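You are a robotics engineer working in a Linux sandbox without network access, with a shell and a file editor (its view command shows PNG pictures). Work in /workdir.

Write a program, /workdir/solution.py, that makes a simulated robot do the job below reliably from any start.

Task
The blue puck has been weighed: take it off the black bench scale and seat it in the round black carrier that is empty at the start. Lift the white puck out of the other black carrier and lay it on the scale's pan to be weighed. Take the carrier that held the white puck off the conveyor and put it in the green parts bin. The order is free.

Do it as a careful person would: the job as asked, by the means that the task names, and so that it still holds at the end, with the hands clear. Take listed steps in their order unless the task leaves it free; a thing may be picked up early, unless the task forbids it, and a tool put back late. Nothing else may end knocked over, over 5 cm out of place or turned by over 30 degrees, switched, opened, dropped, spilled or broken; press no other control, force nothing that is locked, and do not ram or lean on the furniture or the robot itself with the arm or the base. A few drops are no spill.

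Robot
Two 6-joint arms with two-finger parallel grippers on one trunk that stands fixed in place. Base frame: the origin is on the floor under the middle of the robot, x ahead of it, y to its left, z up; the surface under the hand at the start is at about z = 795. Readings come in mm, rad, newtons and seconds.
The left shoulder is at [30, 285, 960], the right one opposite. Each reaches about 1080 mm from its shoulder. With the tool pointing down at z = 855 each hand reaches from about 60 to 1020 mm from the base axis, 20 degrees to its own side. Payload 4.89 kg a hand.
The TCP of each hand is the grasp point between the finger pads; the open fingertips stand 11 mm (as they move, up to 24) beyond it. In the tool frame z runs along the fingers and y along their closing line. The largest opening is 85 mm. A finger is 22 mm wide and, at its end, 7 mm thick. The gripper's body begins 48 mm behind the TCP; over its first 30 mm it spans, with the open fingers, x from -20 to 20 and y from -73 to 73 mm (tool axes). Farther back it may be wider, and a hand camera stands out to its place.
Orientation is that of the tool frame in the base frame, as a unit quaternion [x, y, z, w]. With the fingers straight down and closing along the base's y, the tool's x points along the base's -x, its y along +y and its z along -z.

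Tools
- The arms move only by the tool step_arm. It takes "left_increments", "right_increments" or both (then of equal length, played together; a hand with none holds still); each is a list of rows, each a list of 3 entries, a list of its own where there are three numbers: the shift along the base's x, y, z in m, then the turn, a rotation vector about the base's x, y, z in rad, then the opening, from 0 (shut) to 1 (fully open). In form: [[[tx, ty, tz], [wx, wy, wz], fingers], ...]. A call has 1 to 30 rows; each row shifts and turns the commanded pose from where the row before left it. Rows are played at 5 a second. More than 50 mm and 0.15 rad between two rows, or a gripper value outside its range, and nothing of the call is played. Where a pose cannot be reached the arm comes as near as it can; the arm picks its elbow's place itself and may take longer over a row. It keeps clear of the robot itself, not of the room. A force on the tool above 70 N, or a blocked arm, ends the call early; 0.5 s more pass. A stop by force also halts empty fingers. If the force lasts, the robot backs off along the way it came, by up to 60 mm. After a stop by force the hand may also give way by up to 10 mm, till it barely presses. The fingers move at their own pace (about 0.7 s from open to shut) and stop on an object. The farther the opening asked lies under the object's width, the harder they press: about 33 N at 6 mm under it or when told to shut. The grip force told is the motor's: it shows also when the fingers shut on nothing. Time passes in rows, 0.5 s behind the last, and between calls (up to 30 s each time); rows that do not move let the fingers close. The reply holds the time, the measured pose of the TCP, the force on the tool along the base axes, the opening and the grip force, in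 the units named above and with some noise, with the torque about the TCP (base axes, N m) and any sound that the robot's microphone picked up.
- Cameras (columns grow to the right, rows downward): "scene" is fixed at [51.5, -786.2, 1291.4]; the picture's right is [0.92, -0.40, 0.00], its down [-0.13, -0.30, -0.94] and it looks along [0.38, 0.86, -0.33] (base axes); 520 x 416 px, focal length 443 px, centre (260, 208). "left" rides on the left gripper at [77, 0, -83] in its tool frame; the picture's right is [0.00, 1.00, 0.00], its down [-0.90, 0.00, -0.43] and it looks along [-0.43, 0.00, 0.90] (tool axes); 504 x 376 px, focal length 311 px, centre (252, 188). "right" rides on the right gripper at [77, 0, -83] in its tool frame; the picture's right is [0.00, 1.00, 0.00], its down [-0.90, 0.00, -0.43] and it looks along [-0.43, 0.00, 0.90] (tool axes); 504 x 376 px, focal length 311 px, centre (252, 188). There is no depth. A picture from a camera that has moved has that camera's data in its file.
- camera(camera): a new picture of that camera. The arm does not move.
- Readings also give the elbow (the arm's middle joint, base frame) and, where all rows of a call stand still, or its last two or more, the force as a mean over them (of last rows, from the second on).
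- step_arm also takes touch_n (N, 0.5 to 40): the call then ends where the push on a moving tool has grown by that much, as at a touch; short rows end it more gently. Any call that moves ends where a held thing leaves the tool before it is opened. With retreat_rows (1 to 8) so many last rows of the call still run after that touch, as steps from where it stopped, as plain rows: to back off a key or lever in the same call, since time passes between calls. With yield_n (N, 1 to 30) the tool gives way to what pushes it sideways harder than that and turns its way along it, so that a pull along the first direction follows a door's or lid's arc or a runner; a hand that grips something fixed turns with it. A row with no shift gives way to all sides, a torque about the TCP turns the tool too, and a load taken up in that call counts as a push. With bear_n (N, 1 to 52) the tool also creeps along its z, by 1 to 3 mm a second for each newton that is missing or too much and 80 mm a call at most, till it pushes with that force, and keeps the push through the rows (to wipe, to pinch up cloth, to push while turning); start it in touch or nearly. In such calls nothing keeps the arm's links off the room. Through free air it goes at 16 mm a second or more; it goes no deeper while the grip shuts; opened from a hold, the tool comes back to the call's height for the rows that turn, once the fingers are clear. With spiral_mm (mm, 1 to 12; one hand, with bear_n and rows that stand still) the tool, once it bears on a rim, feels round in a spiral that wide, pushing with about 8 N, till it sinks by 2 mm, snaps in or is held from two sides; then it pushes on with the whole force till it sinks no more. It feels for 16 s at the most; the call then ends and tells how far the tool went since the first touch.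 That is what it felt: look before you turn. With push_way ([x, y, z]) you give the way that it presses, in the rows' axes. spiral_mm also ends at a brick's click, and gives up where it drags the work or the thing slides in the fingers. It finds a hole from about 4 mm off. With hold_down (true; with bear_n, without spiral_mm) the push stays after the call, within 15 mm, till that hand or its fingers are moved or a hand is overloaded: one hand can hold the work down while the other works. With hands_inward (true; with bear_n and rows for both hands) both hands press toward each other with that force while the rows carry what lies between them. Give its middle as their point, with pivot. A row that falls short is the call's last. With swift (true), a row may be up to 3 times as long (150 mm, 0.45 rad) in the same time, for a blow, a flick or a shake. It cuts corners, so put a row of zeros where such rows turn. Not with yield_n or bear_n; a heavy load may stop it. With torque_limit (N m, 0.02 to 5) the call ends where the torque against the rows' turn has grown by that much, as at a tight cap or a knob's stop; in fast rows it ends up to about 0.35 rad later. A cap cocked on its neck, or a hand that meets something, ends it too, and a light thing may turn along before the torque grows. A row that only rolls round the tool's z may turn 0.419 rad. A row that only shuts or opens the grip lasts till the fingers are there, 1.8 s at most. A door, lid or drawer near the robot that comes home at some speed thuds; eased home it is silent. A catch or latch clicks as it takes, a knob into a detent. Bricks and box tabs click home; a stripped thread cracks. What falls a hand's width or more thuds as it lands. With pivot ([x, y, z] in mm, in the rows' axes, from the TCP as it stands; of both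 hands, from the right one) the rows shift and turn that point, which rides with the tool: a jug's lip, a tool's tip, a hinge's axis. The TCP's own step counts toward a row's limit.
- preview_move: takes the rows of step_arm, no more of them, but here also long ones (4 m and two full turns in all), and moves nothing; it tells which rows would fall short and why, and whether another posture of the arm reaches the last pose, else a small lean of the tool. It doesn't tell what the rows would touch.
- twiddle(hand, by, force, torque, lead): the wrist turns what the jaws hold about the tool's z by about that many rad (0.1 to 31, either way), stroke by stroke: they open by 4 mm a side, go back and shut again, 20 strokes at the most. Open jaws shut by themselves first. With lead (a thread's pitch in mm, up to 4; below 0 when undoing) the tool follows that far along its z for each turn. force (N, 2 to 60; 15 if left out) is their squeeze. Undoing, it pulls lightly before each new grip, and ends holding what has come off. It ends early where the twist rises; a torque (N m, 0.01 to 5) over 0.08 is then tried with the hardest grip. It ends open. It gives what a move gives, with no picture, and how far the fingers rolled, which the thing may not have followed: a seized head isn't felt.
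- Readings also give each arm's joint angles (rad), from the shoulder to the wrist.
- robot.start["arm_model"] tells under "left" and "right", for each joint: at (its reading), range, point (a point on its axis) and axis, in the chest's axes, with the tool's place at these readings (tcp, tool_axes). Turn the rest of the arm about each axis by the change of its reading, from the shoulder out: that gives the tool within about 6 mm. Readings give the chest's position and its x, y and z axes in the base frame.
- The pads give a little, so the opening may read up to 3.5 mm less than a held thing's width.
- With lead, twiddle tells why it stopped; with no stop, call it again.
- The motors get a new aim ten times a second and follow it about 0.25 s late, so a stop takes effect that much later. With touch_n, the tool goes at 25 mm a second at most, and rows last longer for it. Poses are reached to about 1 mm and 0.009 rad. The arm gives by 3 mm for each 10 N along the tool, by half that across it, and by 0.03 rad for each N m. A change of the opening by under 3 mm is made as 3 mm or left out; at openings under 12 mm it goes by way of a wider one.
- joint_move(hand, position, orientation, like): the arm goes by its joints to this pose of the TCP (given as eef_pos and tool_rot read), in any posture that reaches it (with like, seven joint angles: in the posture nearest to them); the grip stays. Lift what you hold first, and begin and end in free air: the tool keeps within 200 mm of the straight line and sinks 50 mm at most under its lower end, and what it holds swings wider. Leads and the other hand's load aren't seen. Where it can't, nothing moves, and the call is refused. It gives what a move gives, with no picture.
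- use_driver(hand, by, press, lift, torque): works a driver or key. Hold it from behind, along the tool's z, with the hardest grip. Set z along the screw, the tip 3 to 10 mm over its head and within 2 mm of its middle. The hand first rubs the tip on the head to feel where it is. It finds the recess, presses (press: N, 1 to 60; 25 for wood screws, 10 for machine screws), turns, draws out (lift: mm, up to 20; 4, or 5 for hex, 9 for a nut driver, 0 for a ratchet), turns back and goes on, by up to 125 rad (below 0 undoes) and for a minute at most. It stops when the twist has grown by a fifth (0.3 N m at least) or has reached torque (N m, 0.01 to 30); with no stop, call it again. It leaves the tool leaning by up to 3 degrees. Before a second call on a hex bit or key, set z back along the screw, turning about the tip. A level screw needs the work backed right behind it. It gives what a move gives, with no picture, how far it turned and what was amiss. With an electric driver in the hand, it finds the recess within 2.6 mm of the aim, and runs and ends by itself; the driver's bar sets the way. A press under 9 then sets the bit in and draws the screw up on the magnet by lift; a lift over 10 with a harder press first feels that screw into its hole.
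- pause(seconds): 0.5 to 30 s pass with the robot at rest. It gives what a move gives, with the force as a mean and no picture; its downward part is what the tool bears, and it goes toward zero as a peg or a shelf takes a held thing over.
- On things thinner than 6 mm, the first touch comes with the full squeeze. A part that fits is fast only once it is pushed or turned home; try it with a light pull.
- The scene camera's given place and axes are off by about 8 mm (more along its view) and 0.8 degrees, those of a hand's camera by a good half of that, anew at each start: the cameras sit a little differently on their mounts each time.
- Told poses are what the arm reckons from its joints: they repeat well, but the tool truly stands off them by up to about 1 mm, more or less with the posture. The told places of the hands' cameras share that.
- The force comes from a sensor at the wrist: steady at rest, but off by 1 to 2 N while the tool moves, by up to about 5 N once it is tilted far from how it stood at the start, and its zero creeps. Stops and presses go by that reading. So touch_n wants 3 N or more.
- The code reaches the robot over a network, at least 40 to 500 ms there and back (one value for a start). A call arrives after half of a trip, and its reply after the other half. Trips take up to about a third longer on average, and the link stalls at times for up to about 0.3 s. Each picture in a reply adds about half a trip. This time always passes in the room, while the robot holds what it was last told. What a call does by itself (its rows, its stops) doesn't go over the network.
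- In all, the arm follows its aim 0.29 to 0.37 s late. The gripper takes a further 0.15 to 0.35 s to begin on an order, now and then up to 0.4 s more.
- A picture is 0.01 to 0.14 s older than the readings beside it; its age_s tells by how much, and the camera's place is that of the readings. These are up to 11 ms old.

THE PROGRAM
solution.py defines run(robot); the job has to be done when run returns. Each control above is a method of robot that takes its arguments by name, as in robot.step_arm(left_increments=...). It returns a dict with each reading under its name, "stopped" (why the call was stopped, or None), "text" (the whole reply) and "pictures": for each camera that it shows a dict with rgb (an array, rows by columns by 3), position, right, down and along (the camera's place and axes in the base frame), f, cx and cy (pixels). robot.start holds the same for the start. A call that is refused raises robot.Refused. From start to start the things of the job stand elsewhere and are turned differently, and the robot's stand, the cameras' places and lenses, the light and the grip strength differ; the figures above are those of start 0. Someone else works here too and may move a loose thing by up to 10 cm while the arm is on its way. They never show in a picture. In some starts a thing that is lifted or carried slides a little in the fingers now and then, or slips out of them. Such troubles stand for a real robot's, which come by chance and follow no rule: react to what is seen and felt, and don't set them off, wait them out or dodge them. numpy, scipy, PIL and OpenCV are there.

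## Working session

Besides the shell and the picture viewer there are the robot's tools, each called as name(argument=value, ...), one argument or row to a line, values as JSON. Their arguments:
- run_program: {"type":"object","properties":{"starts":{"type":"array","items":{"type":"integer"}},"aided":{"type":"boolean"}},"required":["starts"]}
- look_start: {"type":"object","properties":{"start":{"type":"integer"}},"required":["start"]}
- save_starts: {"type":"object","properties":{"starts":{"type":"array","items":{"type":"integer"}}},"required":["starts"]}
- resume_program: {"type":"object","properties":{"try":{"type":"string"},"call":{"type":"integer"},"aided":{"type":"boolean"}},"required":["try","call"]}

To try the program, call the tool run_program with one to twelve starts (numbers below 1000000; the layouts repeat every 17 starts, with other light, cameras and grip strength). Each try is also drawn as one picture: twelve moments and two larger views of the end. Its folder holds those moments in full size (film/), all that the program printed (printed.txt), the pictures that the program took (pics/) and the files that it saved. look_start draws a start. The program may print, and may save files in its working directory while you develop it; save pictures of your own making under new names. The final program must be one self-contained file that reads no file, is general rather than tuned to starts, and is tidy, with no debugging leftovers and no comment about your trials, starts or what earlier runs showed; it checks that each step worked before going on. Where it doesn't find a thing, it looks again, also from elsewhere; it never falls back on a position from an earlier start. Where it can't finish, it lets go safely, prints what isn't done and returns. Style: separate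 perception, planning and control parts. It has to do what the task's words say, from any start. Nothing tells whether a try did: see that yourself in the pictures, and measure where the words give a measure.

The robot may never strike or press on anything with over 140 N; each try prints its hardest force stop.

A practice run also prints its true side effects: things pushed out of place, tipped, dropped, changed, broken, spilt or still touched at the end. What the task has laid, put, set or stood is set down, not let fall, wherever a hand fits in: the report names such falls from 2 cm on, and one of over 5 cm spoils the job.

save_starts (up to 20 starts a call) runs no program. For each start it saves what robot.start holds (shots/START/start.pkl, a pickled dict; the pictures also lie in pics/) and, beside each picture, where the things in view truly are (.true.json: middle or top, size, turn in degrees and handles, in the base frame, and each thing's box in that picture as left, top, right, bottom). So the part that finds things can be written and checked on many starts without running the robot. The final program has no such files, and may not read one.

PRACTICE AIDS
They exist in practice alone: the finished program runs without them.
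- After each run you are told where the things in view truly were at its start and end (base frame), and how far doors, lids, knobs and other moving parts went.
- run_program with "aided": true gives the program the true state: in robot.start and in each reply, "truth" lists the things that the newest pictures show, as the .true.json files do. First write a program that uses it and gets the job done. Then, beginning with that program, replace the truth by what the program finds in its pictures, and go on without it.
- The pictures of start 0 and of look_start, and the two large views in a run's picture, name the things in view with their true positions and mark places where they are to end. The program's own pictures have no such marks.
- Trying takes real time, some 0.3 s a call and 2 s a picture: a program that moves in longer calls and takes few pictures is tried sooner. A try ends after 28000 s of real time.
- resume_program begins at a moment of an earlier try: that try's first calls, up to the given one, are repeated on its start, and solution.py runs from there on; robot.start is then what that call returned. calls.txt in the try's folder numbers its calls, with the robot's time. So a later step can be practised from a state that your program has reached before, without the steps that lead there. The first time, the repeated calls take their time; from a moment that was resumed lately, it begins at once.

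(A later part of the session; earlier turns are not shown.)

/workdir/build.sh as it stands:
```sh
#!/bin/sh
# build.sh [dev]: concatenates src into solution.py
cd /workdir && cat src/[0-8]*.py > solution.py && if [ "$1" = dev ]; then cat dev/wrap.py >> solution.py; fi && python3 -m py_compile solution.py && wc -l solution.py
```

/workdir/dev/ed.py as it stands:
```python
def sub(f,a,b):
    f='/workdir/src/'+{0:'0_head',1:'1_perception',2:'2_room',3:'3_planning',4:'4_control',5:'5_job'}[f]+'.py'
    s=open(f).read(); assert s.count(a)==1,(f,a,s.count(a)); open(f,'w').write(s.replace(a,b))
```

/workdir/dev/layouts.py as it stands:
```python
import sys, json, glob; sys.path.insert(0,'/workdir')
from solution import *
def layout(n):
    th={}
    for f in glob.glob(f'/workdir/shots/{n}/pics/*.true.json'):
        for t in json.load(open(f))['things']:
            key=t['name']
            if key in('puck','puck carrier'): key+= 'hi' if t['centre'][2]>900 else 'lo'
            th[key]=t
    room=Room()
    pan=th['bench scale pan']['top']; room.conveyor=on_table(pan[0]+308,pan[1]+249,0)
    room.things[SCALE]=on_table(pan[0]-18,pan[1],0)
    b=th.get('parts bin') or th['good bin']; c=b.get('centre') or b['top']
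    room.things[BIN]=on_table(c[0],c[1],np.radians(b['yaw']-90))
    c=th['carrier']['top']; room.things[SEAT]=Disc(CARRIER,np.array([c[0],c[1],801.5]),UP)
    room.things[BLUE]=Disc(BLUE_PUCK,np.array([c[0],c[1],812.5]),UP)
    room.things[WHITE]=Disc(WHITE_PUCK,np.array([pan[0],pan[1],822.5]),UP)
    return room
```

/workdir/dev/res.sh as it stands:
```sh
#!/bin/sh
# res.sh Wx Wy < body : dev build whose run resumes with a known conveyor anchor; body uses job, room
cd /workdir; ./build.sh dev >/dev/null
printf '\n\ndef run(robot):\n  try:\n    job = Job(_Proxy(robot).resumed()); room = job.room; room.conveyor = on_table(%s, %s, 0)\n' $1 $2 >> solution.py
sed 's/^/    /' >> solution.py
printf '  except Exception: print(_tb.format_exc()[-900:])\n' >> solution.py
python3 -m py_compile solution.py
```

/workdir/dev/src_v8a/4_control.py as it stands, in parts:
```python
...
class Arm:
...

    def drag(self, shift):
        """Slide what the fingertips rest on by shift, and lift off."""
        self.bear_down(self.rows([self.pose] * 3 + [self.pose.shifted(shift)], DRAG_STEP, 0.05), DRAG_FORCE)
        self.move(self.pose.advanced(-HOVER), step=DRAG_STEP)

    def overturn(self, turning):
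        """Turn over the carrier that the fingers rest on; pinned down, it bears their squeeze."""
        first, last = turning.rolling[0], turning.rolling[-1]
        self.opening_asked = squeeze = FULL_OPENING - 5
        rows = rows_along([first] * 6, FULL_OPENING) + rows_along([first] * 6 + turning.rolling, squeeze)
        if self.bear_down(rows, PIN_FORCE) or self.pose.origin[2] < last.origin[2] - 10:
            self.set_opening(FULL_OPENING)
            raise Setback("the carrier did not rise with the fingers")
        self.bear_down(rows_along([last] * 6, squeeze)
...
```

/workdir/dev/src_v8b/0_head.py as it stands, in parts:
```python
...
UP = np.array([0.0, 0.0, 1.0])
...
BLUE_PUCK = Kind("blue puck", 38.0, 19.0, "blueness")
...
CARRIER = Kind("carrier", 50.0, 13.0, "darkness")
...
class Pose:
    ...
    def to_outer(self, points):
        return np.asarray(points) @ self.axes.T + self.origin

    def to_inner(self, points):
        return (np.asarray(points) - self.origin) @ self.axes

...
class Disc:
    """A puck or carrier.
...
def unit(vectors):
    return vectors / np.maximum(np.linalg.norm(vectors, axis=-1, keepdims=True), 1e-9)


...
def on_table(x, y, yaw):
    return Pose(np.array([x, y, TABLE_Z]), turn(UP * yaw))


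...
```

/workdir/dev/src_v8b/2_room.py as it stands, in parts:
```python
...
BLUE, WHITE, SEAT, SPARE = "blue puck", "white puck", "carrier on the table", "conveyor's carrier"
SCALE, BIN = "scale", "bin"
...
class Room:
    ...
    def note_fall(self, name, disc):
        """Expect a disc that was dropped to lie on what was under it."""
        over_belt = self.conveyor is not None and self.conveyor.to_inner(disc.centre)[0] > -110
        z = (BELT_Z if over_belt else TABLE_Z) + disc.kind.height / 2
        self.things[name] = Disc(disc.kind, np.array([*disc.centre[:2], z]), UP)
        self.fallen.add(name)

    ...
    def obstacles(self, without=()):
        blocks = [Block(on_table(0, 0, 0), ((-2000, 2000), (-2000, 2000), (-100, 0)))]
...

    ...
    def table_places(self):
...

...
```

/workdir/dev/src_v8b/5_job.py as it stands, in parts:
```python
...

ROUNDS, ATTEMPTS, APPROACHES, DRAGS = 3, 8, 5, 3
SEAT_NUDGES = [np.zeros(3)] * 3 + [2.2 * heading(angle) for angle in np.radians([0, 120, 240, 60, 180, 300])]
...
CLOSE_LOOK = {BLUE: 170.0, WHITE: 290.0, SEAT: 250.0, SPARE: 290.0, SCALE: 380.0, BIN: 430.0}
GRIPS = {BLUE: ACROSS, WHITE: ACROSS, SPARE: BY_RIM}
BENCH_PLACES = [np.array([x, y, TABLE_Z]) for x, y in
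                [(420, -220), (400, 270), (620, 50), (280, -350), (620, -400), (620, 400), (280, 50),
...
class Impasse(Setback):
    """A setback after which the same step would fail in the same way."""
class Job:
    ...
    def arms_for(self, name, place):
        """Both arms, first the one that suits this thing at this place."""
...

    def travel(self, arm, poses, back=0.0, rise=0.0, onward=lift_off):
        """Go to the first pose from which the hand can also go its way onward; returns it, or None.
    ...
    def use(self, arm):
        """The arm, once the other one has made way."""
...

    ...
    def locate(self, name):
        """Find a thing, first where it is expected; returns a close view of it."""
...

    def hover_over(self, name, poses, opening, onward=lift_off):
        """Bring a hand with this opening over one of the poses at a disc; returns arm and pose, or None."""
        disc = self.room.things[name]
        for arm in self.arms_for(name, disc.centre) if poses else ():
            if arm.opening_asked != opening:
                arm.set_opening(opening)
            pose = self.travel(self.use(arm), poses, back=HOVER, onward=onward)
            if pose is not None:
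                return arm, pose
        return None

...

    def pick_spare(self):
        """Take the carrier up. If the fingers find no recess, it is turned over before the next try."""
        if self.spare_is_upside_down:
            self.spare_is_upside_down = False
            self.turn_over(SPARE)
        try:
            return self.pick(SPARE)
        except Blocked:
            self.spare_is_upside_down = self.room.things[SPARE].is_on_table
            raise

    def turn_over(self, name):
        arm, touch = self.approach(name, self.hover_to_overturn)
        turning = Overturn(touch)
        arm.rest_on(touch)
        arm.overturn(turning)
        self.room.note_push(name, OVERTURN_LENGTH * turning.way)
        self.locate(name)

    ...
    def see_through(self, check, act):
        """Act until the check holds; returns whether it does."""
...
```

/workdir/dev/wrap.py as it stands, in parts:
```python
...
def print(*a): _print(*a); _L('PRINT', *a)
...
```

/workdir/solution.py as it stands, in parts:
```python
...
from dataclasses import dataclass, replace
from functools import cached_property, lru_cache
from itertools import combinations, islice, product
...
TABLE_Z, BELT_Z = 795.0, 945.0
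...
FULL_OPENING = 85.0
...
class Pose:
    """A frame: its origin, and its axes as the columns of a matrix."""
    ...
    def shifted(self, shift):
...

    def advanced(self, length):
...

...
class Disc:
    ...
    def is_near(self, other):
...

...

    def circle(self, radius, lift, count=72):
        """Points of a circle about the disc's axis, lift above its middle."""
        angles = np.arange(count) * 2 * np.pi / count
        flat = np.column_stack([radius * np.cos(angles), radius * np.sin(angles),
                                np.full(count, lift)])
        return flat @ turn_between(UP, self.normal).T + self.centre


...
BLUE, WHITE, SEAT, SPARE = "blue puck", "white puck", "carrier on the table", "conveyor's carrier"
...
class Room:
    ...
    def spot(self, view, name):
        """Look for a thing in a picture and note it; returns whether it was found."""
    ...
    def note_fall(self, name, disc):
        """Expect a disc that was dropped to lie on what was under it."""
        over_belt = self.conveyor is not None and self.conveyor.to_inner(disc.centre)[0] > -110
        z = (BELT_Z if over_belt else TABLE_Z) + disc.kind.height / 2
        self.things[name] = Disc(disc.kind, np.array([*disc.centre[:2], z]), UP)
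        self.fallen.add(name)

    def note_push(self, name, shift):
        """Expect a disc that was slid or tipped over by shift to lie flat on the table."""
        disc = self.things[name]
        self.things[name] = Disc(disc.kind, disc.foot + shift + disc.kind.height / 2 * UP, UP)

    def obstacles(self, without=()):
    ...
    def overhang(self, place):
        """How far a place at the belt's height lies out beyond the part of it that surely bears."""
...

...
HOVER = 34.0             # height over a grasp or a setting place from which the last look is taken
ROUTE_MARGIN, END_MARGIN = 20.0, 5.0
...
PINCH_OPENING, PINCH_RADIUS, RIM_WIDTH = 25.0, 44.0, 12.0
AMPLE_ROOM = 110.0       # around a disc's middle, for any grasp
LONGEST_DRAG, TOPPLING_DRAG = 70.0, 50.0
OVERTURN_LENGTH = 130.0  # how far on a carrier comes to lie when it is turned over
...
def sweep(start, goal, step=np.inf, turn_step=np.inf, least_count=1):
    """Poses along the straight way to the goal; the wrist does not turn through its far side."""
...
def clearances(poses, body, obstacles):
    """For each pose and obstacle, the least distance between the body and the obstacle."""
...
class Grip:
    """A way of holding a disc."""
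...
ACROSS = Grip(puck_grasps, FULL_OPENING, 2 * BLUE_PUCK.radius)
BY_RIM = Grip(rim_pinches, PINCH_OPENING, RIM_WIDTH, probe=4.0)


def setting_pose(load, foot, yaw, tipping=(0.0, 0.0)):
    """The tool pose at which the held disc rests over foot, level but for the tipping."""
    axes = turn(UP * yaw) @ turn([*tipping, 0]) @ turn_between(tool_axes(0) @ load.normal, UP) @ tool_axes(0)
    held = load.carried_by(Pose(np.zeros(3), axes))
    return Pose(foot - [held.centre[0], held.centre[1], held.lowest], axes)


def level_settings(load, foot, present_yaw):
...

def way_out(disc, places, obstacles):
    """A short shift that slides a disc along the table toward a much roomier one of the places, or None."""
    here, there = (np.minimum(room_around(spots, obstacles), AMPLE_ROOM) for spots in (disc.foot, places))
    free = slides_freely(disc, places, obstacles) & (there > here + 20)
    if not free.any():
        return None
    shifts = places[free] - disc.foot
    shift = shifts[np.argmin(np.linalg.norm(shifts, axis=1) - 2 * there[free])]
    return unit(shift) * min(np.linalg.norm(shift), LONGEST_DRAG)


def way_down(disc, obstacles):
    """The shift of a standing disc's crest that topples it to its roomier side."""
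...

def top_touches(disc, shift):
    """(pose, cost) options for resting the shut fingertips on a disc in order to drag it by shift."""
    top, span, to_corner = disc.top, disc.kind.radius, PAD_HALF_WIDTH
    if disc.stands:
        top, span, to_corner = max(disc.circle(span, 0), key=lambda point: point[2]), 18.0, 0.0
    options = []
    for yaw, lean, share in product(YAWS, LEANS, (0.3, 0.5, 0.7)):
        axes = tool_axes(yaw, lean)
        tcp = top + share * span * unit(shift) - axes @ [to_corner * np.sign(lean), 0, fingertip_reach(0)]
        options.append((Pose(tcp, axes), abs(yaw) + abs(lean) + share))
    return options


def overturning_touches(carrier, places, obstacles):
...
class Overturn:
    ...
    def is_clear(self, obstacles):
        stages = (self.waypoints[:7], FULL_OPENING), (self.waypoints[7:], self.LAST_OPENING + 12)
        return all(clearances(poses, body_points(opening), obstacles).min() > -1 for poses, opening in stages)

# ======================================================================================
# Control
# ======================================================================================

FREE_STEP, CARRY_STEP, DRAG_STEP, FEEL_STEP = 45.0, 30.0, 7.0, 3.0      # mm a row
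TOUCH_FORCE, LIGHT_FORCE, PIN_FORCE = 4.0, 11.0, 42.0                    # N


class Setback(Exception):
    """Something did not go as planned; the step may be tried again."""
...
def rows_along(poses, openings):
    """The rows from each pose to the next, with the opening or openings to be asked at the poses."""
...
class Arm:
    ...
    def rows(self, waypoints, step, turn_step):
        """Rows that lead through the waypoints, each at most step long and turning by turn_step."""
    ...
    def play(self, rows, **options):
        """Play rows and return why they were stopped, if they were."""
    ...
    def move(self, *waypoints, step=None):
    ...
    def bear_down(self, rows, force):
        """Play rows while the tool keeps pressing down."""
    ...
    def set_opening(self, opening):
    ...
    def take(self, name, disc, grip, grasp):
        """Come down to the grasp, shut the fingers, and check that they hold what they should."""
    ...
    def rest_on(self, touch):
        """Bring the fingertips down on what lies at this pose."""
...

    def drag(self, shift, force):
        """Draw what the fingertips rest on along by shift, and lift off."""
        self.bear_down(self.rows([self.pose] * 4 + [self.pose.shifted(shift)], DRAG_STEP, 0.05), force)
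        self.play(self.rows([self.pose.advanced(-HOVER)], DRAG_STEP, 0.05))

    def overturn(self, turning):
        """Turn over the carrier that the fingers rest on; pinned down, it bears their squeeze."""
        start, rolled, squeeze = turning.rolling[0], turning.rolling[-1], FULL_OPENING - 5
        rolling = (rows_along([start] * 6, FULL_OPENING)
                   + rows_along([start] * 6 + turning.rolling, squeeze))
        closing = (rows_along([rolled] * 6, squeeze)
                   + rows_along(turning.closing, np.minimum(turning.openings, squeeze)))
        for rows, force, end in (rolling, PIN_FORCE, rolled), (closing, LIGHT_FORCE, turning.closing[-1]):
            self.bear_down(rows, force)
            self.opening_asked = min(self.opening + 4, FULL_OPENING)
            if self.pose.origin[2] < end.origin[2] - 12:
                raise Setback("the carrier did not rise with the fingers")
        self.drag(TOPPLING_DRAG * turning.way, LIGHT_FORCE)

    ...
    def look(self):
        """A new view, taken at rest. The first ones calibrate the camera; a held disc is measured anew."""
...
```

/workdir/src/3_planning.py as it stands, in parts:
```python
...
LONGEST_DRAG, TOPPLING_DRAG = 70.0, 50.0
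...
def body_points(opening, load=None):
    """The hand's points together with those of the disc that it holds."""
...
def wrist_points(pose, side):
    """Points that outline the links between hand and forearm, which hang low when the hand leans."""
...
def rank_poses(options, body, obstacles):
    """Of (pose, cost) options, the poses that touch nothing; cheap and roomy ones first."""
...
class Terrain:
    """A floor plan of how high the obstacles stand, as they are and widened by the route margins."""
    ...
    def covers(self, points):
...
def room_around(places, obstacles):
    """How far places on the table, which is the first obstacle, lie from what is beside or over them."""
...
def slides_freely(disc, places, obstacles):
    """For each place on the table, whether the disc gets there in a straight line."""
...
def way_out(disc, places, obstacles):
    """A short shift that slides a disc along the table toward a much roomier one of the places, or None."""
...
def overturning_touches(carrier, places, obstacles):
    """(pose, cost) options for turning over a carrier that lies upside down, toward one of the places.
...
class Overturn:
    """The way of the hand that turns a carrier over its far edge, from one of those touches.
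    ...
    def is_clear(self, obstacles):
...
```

```bash
pr -m -t -w 100 /tmp/a.txt /tmp/b.txt
```

```text
0 W [796. 114.] bin [332. 181.]			  1 W [846. 214.] bin [486. 321.]
 # # # # # # # # # # # # # # # #		   # # # # # # # # # # # # # # # #
 # # # 1 3 4 6 1 2 2 1 2 # # # #		   # # # . . . 4 . . . 1 1 # # # #
 1 3 5 7 9 9 9 2 2 2 2 # # # # #		   . # # # . . 1 1 . . . # # # # #
 6 6 6 7 9 9 9 4 3 1 2 # # # # #		   # # # # # . . 3 2 . . # # # # #
 6 5 4 4 9 7 8 3 2 3 3 # # # # #		   # # # # # # # . . . . # # # # #
 1 . . . . . . . . . . # # # # #		   # # # # # # # # . . . # # # # #
 . . . . . . . . . . . # # # # #		   # # # # # # # # # . . # # # # #
 # # # # # # # # # # 2 # # # # #		   # # # # # # # # # # 1 # # # # #
 # # # # # # # # # # 1 # # # # #		   # # # # # # # # # # 9 # # # # #
2 W [846. 114.] bin [435. 261.]			  3 W [846. 164.] bin [488. 154.]
 # # # # # # # # # # # # # # # #		   # # # # # # # # # # # # # # # #
 # # # . 2 3 4 . . . . . # # # #		   # # # . . 1 1 1 . . . . # # # #
 . . . . 1 . 2 4 2 1 1 # # # # #		   . . . . . . . . . . # # # # # #
 1 . . . . . 4 3 1 1 1 # # # # #		   1 . 2 . . . . # # # # # # # # #
 . . . . # # # 4 2 . . # # # # #		   6 5 . . # # # # # # # # # # # #
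 . # # # # # # 4 2 1 . # # # # #		   6 5 # # # # # # # # # # # # # #
 # # # # # # # 4 3 1 . # # # # #		   8 6 # # # # # # # # # # # # # #
 # # # # # # # # 3 3 1 # # # # #		   9 9 # # # # # # # # # # # # # #
 # # # # # # # # 7 9 9 # # # # #		   9 9 # # # # # # # # # # # # # #
4 W [846. 214.] bin [465. 367.]			  5 W [896. 164.] bin [485. 375.]
 # # # # # # # # # # # # # # # #		   # # # # # # # # # # # # # # # #
 # # # . 2 3 5 . . 1 1 1 # # # #		   # # # . 2 4 6 1 . . 1 1 # # # #
 # . . . 1 4 7 1 . 1 1 # # # # #		   1 1 2 3 5 8 8 4 4 3 1 # # # # #
 # # # . 1 1 8 2 1 . 1 # # # # #		   . . . . 2 7 9 5 3 3 3 # # # # #
 # # # # . . 2 3 1 1 2 # # # # #		   . . . . . 6 9 5 3 2 5 # # # # #
 # # # # # # . 3 3 1 2 # # # # #		   # # # # # 1 6 5 3 1 3 # # # # #
 # # # # # # # . 3 1 3 # # # # #		   # # # # # # 3 8 3 3 4 # # # # #
 # # # # # # # # 2 5 5 # # # # #		   # # # # # # 7 9 9 9 7 # # # # #
 # # # # # # # # # 9 9 # # # # #		   # # # # # # 9 9 9 9 9 # # # # #
6 W [896. 164.] bin [487. 167.]			  7 W [846. 214.] bin [395. 380.]
 # # # # # # # # # # # # # # # #		   # # # # # # # # # # # # # # # #
 # # # . 1 . . . . . . . # # # #		   # # # 1 3 4 8 1 2 2 1 1 # # # #
 . . . 3 7 1 . . . . . # # # # #		   . 2 3 4 9 8 9 3 2 3 1 # # # # #
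 2 . 6 6 5 3 # # # . . # # # # #		   6 5 5 5 9 9 9 7 7 5 3 # # # # #
 7 7 8 8 6 1 # # # # . # # # # #		   2 2 2 2 4 8 9 8 9 6 5 # # # # #
 5 6 7 6 2 # # # # # # # # # # #		   . . . . . . 6 5 6 4 4 # # # # #
 3 3 5 6 # # # # # # # # # # # #		   # . . . . . . 4 3 2 3 # # # # #
 3 3 3 1 # # # # # # # # # # # #		   # # # # # # # 2 1 1 1 # # # # #
 8 4 2 # # # # # # # # # # # # #		   # # # # # # # 1 7 9 9 # # # # #
8 W [846. 164.] bin [470. 171.]			  12 W [896. 114.] bin [428. 137.]
 # # # # # # # # # # # # # # # #		   # # # # # # # # # # # # # # # #
 # # # . 2 1 2 1 . . . . # # # #		   # # # 1 5 7 9 3 4 3 2 2 # # # #
 . . . . 1 1 . . . . . # # # # #		   1 2 3 6 9 9 9 4 2 2 3 # # # # #
 1 . 1 . . . . . . # # # # # # #		   4 3 5 7 9 8 2 2 . . 1 # # # # #
 3 2 . . . # # # # # # # # # # #		   6 8 6 9 9 4 . . . . . # # # # #
 5 . # # # # # # # # # # # # # #		   6 6 7 9 5 2 # # . . . # # # # #
 6 # # # # # # # # # # # # # # #		   5 5 6 6 2 # # # # # . # # # # #
 6 # # # # # # # # # # # # # # #		   4 3 3 5 # # # # # # # # # # # #
 6 4 # # # # # # # # # # # # # #		   6 5 3 1 # # # # # # # # # # # #
```

```bash
cd /workdir/dev; cat > t23.py <<'E'
from layouts import *
def turns(d,P,obs):
    return [p for p in rank_poses(overturning_touches(d,P,obs),body_points(85),obs) if Overturn(p).is_clear(obs)]
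def ok(d,P,obs,T):
    return sum(any(not any(T.covers(wrist_points(s,side)) for s in (p,*Overturn(p).waypoints)) for side in (1,)) for p in turns(d,P,obs))
for n in map(int,sys.argv[1:]):
    room=layout(n); obs=room.obstacles(); T=Terrain(obs); P=room.table_places()
    mk=lambda f: Disc(CARRIER,f+6.5*UP,UP)
    inbin=lambda f: np.all(abs(room.things[BIN].to_inner(f)[:2])<[118,75])
    E=np.array([len(turns(mk(f),P,obs)) if room_around(f,obs)>54 and not inbin(f) else 0 for f in P])
    def new(d,need):
        free=slides_freely(d,P,obs)&(E>=need)&(np.linalg.norm(P-d.foot,axis=1)>20)
        if not free.any(): return None
        sh=P[free]-d.foot; s=sh[np.argmin(np.linalg.norm(sh,axis=1)-20*np.minimum(E[free],6))]
        return unit(s)*min(np.linalg.norm(s),LONGEST_DRAG)
    res={}
    for x in range(-140,-330,-35):
        for y in range(150,-150,-35):
            f=room.conveyor.to_outer([x,y,0])
            if room_around(f,obs)<48 or inbin(f): continue
            for key,strat,N in (('old3',lambda d:way_out(d,P,obs),3),('new3',lambda d:new(d,1),3),('new5',lambda d:new(d,1),5),('both5',lambda d:(s if (s:=new(d,1)) is not None else way_out(d,P,obs)),5)):
                d=mk(f); good=False
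                for k in range(N+1):
                    if ok(d,P,obs,T): good=True; break
                    s=strat(d)
                    if s is None: break
                    d=mk(d.foot+s)
                res.setdefault(key,[]).append(good)
    print(n,len(res['old3']),{k:round(np.mean(v),2) for k,v in res.items()},flush=True)
E
(timeout 560 python3 t23.py 0 2 4 6 8 10 > /tmp/a.txt &  timeout 560 python3 t23.py 1 3 5 7 12 9 > /tmp/b.txt; wait); cat /tmp/a.txt /tmp/b.txt
```

```text
0 40 {'old3': np.float64(1.0), 'new3': np.float64(1.0), 'new5': np.float64(1.0), 'both5': np.float64(1.0)}
2 32 {'old3': np.float64(0.78), 'new3': np.float64(1.0), 'new5': np.float64(1.0), 'both5': np.float64(1.0)}
4 33 {'old3': np.float64(0.88), 'new3': np.float64(0.94), 'new5': np.float64(1.0), 'both5': np.float64(1.0)}
1 24 {'old3': np.float64(0.46), 'new3': np.float64(0.96), 'new5': np.float64(1.0), 'both5': np.float64(1.0)}
3 20 {'old3': np.float64(0.2), 'new3': np.float64(1.0), 'new5': np.float64(1.0), 'both5': np.float64(1.0)}
5 36 {'old3': np.float64(0.97), 'new3': np.float64(1.0), 'new5': np.float64(1.0), 'both5': np.float64(1.0)}
```

```bash
cd /workdir/dev; cat > /tmp/e.py <<'E'
from ed import sub
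sub(0, '''    def circle(self, radius, lift, count=72):''', '''    def laid_on(self, foot):
        return Disc(self.kind, foot + self.kind.height / 2 * UP, UP)

    def circle(self, radius, lift, count=72):''')
sub(0, 'from functools import cached_property, lru_cache', 'from functools import cached_property, lru_cache, partial')
sub(2, '''        z = (BELT_Z if over_belt else TABLE_Z) + disc.kind.height / 2
        self.things[name] = Disc(disc.kind, np.array([*disc.centre[:2], z]), UP)
''', '''        self.things[name] = disc.laid_on(disc.foot + over_belt * (BELT_Z - TABLE_Z) * UP)
''')
sub(2, '''        disc = self.things[name]
        self.things[name] = Disc(disc.kind, disc.foot + shift + disc.kind.height / 2 * UP, UP)
''', '''        self.things[name] = self.things[name].laid_on(self.things[name].foot + shift)
''')
sub(3, '''AMPLE_ROOM = 110.0       # around a disc's middle, for any grasp
''', '')
sub(3, '''BY_RIM = Grip(rim_pinches, PINCH_OPENING, RIM_WIDTH, probe=4.0)
''', '''BY_RIM = Grip(rim_pinches, PINCH_OPENING, RIM_WIDTH, probe=4.0)
GRIPS = {BLUE: ACROSS, WHITE: ACROSS, SPARE: BY_RIM}


def free_grasps(room, name, disc):
    """The grasps for which there is room, with the named thing lying as this disc; the best first."""
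    grip = GRIPS[name]
    options = [(pose, cost + room.overhang(pose.origin) / 10) for pose, cost in grip.grasps(disc)]
    return rank_poses(options, body_points(grip.opening), room.obstacles(without=[name]))
''')
sub(3, '''def way_out(disc, places, obstacles):
    """A short shift that slides a disc along the table toward a much roomier one of the places, or None."""
    here, there = (np.minimum(room_around(spots, obstacles), AMPLE_ROOM) for spots in (disc.foot, places))
    free = slides_freely(disc, places, obstacles) & (there > here + 20)
    if not free.any():
        return None
    shifts = places[free] - disc.foot
    shift = shifts[np.argmin(np.linalg.norm(shifts, axis=1) - 2 * there[free])]
    return unit(shift) * min(np.linalg.norm(shift), LONGEST_DRAG)
''', '''def way_out(disc, places, obstacles, poses_at):
    """A short shift that slides a disc toward a near place where a hand gets at it better, or None.

    poses_at(disc) lists the poses in which a hand has room to work on it.
    """
    shifts = sorted(places[slides_freely(disc, places, obstacles)] - disc.foot, key=np.linalg.norm)
    count = len(poses_at(disc))
    gains = ((shift, len(poses_at(disc.laid_on(disc.foot + shift))) - count) for shift in shifts)
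    better = list(islice(((shift, gain) for shift, gain in gains if gain > 0), 16))
    if not better:
        return None
    shift, _ = min(better, key=lambda option: np.linalg.norm(option[0]) - 60 * np.log(option[1]))
    return unit(shift) * min(np.linalg.norm(shift), LONGEST_DRAG)
''')
sub(3, '''def top_touches(disc, shift):
    """(pose, cost) options for resting the shut fingertips on a disc in order to drag it by shift."""
''', '''def dragging(shift, touch):
    return sweep(touch, touch.shifted(shift), 20)


def free_drags(disc, shift, obstacles):
    """Poses in which the shut fingertips rest on a disc and have room to drag it by shift; the best first."""
''')
sub(3, '''        options.append((Pose(tcp, axes), abs(yaw) + abs(lean) + share))
    return options
''', '''        options.append((Pose(tcp, axes), abs(yaw) + abs(lean) + share))
    return [touch for touch in rank_poses(options, body_points(0), obstacles)
            if clearances(dragging(shift, touch), body_points(0), obstacles).min() > -1]
''')
sub(3, '''        return all(clearances(poses, body_points(opening), obstacles).min() > -1 for poses, opening in stages)
''', '''        return all(clearances(poses, body_points(opening), obstacles).min() > -1 for poses, opening in stages)


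def free_overturns(room, name, carrier):
    """The touches from which there is room to turn it over, with the named thing lying as this carrier."""
    obstacles = room.obstacles(without=[name])
    options = overturning_touches(carrier, room.table_places(), obstacles)
    return [touch for touch in rank_poses(options, body_points(FULL_OPENING), obstacles)
            if Overturn(touch).is_clear(obstacles)]
''')
sub(4, '''    def drag(self, shift, force):
        """Draw what the fingertips rest on along by shift, and lift off."""
        self.bear_down(self.rows([self.pose] * 4 + [self.pose.shifted(shift)], DRAG_STEP, 0.05), force)
        self.play(self.rows([self.pose.advanced(-HOVER)], DRAG_STEP, 0.05))
''', '''    def drag(self, shift):
        """Pin down the disc that the fingertips rest on, draw it along at that height, and lift off."""
        still = rows_along([self.pose] * 9, self.opening_asked)
        self.bear_down(still, PIN_FORCE)
        self.play(self.rows([self.pose.shifted(shift)], DRAG_STEP, 0.05))
        self.bear_down(still, TOUCH_FORCE)
        self.play(self.rows([self.pose.advanced(-HOVER)], DRAG_STEP, 0.05))

    def topple(self, shift):
        """Draw the crest that the fingertips rest on over by shift, following it down, and lift off."""
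        self.bear_down(self.rows([self.pose] * 4 + [self.pose.shifted(shift)], DRAG_STEP, 0.05), LIGHT_FORCE)
        self.play(self.rows([self.pose.advanced(-HOVER)], DRAG_STEP, 0.05))
''')
sub(4, "self.drag(TOPPLING_DRAG * turning.way, LIGHT_FORCE)", "self.topple(TOPPLING_DRAG * turning.way)")
sub(5, "GRIPS = {BLUE: ACROSS, WHITE: ACROSS, SPARE: BY_RIM}\n", "")
sub(5, "ROUNDS, ATTEMPTS, APPROACHES, DRAGS = 3, 8, 5, 3", "ROUNDS, ATTEMPTS, APPROACHES, DRAGS = 3, 8, 5, 6")
s=open('../src/5_job.py').read()
a=s.index("    def hover_over(self"); b=s.index("    def pick_spare(self)")
s=s[:a]+'''    def hover_over(self, name, poses, opening, onward):
        """Bring a hand with this opening over one of the poses at a disc; returns arm and pose, or None."""
        disc = self.room.things[name]
        for arm in self.arms_for(name, disc.centre) if poses else ():
            if arm.opening_asked != opening:
                arm.set_opening(opening)
            pose = self.travel(self.use(arm), poses, back=HOVER, onward=onward)
            if pose is not None:
                return arm, pose
        return None

    def draw_out(self, name, poses_at):
        """Topple a disc that stands, or slide one that lies into the open; returns whether that was tried."""
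        if self.room.things[name].stands:
            self.locate(name)
        disc, obstacles = self.room.things[name], self.room.obstacles(without=[name])
        places = self.room.table_places()
        shift = way_down(disc, obstacles) if disc.stands else way_out(disc, places, obstacles, poses_at)
        touches = [] if shift is None else free_drags(disc, shift, obstacles)
        if (hovering := self.hover_over(name, touches, 0.0, partial(dragging, shift))) is None:
            return False
        arm, touch = hovering
        arm.rest_on(touch)
        (arm.topple if disc.stands else arm.drag)(shift)
        self.room.note_push(name, shift)
        self.locate(name)
        return True

    def approach(self, name, plan, opening, onward=lift_off):
        """Hover over a disc until two looks agree on its place, making room first if need be.

        Returns the arm and the one of the plan's poses to which it is to come down.
        """
        room, poses_at = self.room, partial(plan, self.room, name)
        confirmed, drags = False, iter(range(DRAGS, -1, -1))
        for _ in range(APPROACHES):
            while (hovering := self.hover_over(name, poses_at(room.things[name]), opening, onward)) is None:
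                if not (next(drags) and self.draw_out(name, poses_at)):
                    raise Impasse(f"no hand can get at the {name}")
            (arm, pose), expected = hovering, room.things[name]
            if room.spot(arm.look(), name) or confirmed:
                if room.things[name].is_near(expected):
                    return arm, pose.shifted(room.things[name].centre - expected.centre)
            else:
                self.locate(name)
                confirmed = room.things[name].is_near(expected)
        raise Setback(f"the {name} does not stay where it was seen")

    def pick(self, name):
        """Take a disc up; returns the arm that holds it."""
        arm, grasp = self.approach(name, free_grasps, GRIPS[name].opening)
        self.picks += 1
        arm.take(name, self.room.things[name], GRIPS[name], grasp)
        arm.move(arm.pose.shifted(ROUTE_MARGIN * UP), step=10)
        return arm

'''+s[b:]
open('../src/5_job.py','w').write(s)
sub(5, "        arm, touch = self.approach(name, self.hover_to_overturn)\n", "        arm, touch = self.approach(name, free_overturns, FULL_OPENING, lambda pose: Overturn(pose).waypoints)\n")
E
PYTHONPATH=. python3 /tmp/e.py; cd ..; ./build.sh; python3 dev/unused.py; awk 'length>110{print FILENAME": "FNR}' solution.py
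cat > dev/t23.py <<'E'
from layouts import *
import time
for n in map(int,sys.argv[1:]):
    room=layout(n); obs=room.obstacles(); T=Terrain(obs); P=room.table_places()
    cache={}
    def at(d):
        k=tuple(np.round(d.centre,1))
        if k not in cache: cache[k]=free_overturns(room,SPARE,d)
        return cache[k]
    ok=lambda d: any(not any(T.covers(wrist_points(s,1)) for s in (p,*Overturn(p).waypoints)) for p in at(d))
    inbin=lambda f: np.all(abs(room.things[BIN].to_inner(f)[:2])<[118,75])
    res=[]
    for x in range(-140,-330,-35):
        for y in range(150,-150,-35):
            f=room.conveyor.to_outer([x,y,0])
            if room_around(f,obs)<48 or inbin(f): continue
            d=Disc(CARRIER,f+6.5*UP,UP); good='-'
            for k in range(7):
                if ok(d): good=str(k); break
                s=way_out(d,P,obs,at)
                if s is None: good='N'; break
                d=d.laid_on(d.foot+s+np.random.randn(3)*[3,3,0])
            res.append(good)
    print(n,''.join(res),flush=True)
E
cd dev; (timeout 500 python3 t23.py 2 4 8 6 > /tmp/a.txt &  timeout 500 python3 t23.py 1 3 9 10 > /tmp/b.txt; wait); cat /tmp/a.txt /tmp/b.txt
```

```text
1795 solution.py
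unused __matmul__
unused run
2 00001111111000002111001020032001
4 000011111100010010000101100001000
8 0101124411011312111111
6 11112223100111220000N300000
1 110013351001121003215111
3 11012122111211401211
9 00002111000000001000000011000000100000
10 000011000000000000000000000000000000000
```

```bash
cd /workdir; cat > dev/b_s1.txt <<'E'
room.things[BIN] = on_table(490, 323, np.radians(-128)); room.things[SCALE] = on_table(520, -36, 0)
room.things[SEAT] = Disc(CARRIER, np.array([451, -211, 801.5]), UP)
room.things[BLUE] = Disc(BLUE_PUCK, np.array([538, -35, 822.5]), UP)
room.note_fall(SPARE, Disc(CARRIER, np.array([730, 225, 900.]), UP))
job.parked.add(job.right)
print(job.see_through(job.spare_is_in_bin, job.bin_spare))
E
dev/res.sh 846 214 < dev/b_s1.txt
```

```text
(no output)
```

resume_program(
  try="032_start1",
  call=172,
  aided=true,
)

```text
start 1: the program ran to its end; ended at 586 s after 196 calls; force stops 0; side effects: none; picture: runs/066_start1/film.png
truly, at the start (base frame, mm): puck middle [538.0, -35.0, 822.0], turned -90.0 degrees; carrier top [451.0, -211.0, 803.0], turned -15.0 degrees; puck middle [846.0, 214.0, 963.0], turned -90.0 degrees; bench scale pan top [538.0, -35.0, 813.0], turned -90.0 degrees; puck carrier middle [846.0, 214.0, 952.0], turned -90.0 degrees; good bin top [486.0, 321.0, 799.0], turned -37.0 degrees; parts bin middle [486.0, 321.0, 857.0], turned -37.0 degrees; bench scale tare button middle [434.0, -90.0, 814.0], slid to -0.0 (shut 0.0, open 2.0); puck carrier middle [451.0, -211.0, 801.0], turned -15.0 degrees
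truly, at the end (base frame, mm): puck middle [538.0, -35.0, 822.0], turned -90.0 degrees; carrier top [451.0, -211.0, 803.0], turned -15.0 degrees; puck middle [825.0, 111.0, 804.0], turned -115.0 degrees; bench scale pan top [538.0, -35.0, 813.0], turned -90.0 degrees; puck carrier middle [481.0, 299.0, 805.0], turned -134.0 degrees; good bin top [486.0, 321.0, 799.0], turned -37.0 degrees; parts bin middle [486.0, 321.0, 857.0], turned -37.0 degrees; stop button middle [739.0, -317.0, 874.0], slid to -0.0 (shut 0.0, open 4.0); reset button middle [739.0, -379.0, 874.0], slid to -0.0 (shut 0.0, open 4.0); start button middle [739.0, -255.0, 874.0], slid to -0.0 (shut 0.0, open 4.0); jog button middle [739.0, -441.0, 874.0], slid to -0.0 (shut 0.0, open 4.0); read button middle [739.0, -503.0, 874.0], slid to -0.0 (shut 0.0, open 4.0); puck carrier middle [451.0, -211.0, 801.0], turned -15.0 degrees
truly, parts that move: bench scale tare button slides from 0 (shut) to 2 (open) mm: -0 at the start, -0 to -0 on the way, -0 at the end; start button slides from 0 (shut) to 4 (open) mm: -0 at the start, -0 to -0 on the way, -0 at the end; stop button slides from 0 (shut) to 4 (open) mm: -0 at the start, -0 to -0 on the way, -0 at the end; reset button slides from 0 (shut) to 4 (open) mm: -0 at the start, -0 to -0 on the way, -0 at the end; jog button slides from 0 (shut) to 4 (open) mm: -0 at the start, -0 to -0 on the way, -0 at the end; read button slides from 0 (shut) to 4 (open) mm: -0 at the start, -0 to -0 on the way, -0 at the end; direction switch turns from -30 (shut) to 30 (open) degrees: -30 at the start, -30 to -30 on the way, -30 at the end
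Setback: the fingers met something on their way down to the conveyor's carrier.
Setback: the fingers met something on their way down to the conveyor's carrier.
Setback: the conveyor's carrier slipped out of the fingers.
Setback: the conveyor's carrier slipped out of the fingers.
True
```

```bash
cd /workdir; grep -n "PRINT\|bear_n\|spot conv\|preview" runs/066_start1/log.txt | sed 's/, .push_way.: \[[^]]*\]//' | cut -c1-170 | tail -60
```

```text
3:   spot conveyor's carrier [771.2, 223.8, 798.5] tilt 0 sup 0.74 0.9s
15:19 t289.6 right 8 {'bear_n': 42.0} [726.9, 210.1, 832.9] yaw 15 tip 44 F [-5.3, -6.3, 41.7] o 0.0 
17:21 t294.8 right 8 {'bear_n': 4.0} [661.8, 188.8, 833.4] yaw 15 tip 42 F [0.9, 1.2, 4.5] o 0.0 
23:   spot conveyor's carrier [707.0, 203.3, 799.2] tilt 0 sup 0.86 0.0s
27:   spot conveyor's carrier [704.3, 204.0, 800.5] tilt 0 sup 0.88 0.1s
30:PRINT Setback: the fingers met something on their way down to the conveyor's carrier.
36:   spot conveyor's carrier [707.0, 203.3, 799.3] tilt 0 sup 0.82 0.1s
44:53 t348.8 left 8 {'bear_n': 42.0} [695.4, 214.5, 833.8] yaw 15 tip 23 F [-9.5, 4.0, 42.0] o 0.0 
46:55 t353.5 left 8 {'bear_n': 4.0} [655.6, 249.7, 834.1] yaw 15 tip 22 F [1.7, -0.1, 5.2] o 0.0 
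51:   spot conveyor's carrier [681.0, 232.1, 800.5] tilt 0 sup 0.90 0.0s
58:70 t385.4 left 8 {'bear_n': 42.0} [666.1, 238.6, 831.7] yaw 0 tip 0 F [-9.7, 3.2, 41.7] o 0.0 
60:72 t389.1 left 8 {'bear_n': 4.0} [651.5, 245.4, 831.9] yaw 0 tip 0 F [1.5, -0.3, 3.7] o 0.0 
65:   spot conveyor's carrier [668.1, 238.5, 799.4] tilt 0 sup 0.97 0.0s
68:   spot conveyor's carrier [667.6, 239.7, 800.9] tilt 0 sup 0.96 0.0s
71:85 t410.4 left 29 {'bear_n': 42.0} [678.0, 198.9, 855.3] yaw 0 tip 56 F [-3.3, 5.9, 47.5] o 84.5 
72:86 t415.0 left 27 {'bear_n': 11.0} [675.3, 165.1, 888.0] yaw 0 tip 57 F [0.3, 1.1, 2.4] o 36.8 stopped in row 20 (left hand): the held thing left the tool; the command
73:87 t418.3 left 12 {'bear_n': 11.0} [675.3, 114.6, 868.7] yaw 0 tip 57 F [-0.3, 1.2, 1.6] o 41.3 
78:   spot conveyor's carrier [664.2, 215.0, 798.3] tilt 0 sup 0.92 0.7s
81:   spot conveyor's carrier [664.3, 214.6, 799.6] tilt 0 sup 0.97 0.0s
85:   spot conveyor's carrier [662.9, 215.1, 800.2] tilt 0 sup 0.93 0.0s
88:PRINT Setback: the fingers met something on their way down to the conveyor's carrier.
93:   spot conveyor's carrier [664.1, 214.5, 799.3] tilt 0 sup 0.96 0.0s
102:122 t474.6 left 8 {'bear_n': 42.0} [665.1, 229.1, 831.8] yaw 0 tip 0 F [-10.3, 3.4, 42.2] o 0.0 
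104:124 t478.4 left 8 {'bear_n': 4.0} [667.7, 253.3, 831.7] yaw 0 tip 0 F [0.8, -0.5, 3.0] o 0.0 
109:   spot conveyor's carrier [666.0, 238.5, 799.3] tilt 0 sup 0.94 0.0s
112:   spot conveyor's carrier [665.4, 239.5, 800.9] tilt 0 sup 0.90 0.0s
115:137 t499.8 left 29 {'bear_n': 42.0} [668.2, 199.2, 853.7] yaw 1 tip 55 F [-2.0, 3.2, 47.7] o 85.1 
116:138 t505.9 left 27 {'bear_n': 11.0} [665.7, 140.4, 895.8] yaw 0 tip 56 F [-0.4, 1.5, 15.7] o 24.8 
117:139 t509.5 left 12 {'bear_n': 11.0} [665.9, 91.8, 887.5] yaw -1 tip 55 F [-0.5, 1.4, 1.4] o 28.8 
122:   spot conveyor's carrier [668.0, 123.5, 799.8] tilt 0 sup 0.93 0.0s
126:   spot conveyor's carrier [666.4, 124.0, 800.7] tilt 0 sup 0.98 0.0s
132:PRINT Setback: the conveyor's carrier slipped out of the fingers.
138:   spot conveyor's carrier [667.0, 121.9, 800.2] tilt 0 sup 0.93 0.0s
145:   spot conveyor's carrier [666.2, 122.8, 801.9] tilt 0 sup 1.00 0.0s
156:PRINT Setback: the conveyor's carrier slipped out of the fingers.
162:   spot conveyor's carrier [481.5, 297.7, 805.7] tilt 0 sup 0.97 0.0s
166:PRINT True
```

```bash
cd /workdir; cp -r src dev/src_v9a; ./build.sh dev; cat dev/sum.py
```

```text
1849 solution.py
import sys,glob,re
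for d in sorted(glob.glob('/workdir/runs/'+sys.argv[1]+'_*')):
    L=open(d+'/log.txt').read().split('\n'); print('==',d.split('/')[-1],len(L))
    for i,l in enumerate(L):
        if l.startswith('PRINT') or 'EXC' in l or 'left the tool' in l or (l.startswith('   spot') and 'None' in l) or ('stopped' in l and 'changed by' not in l): print('  ',i,re.sub(r'\.0\b','',l)[:150])
```

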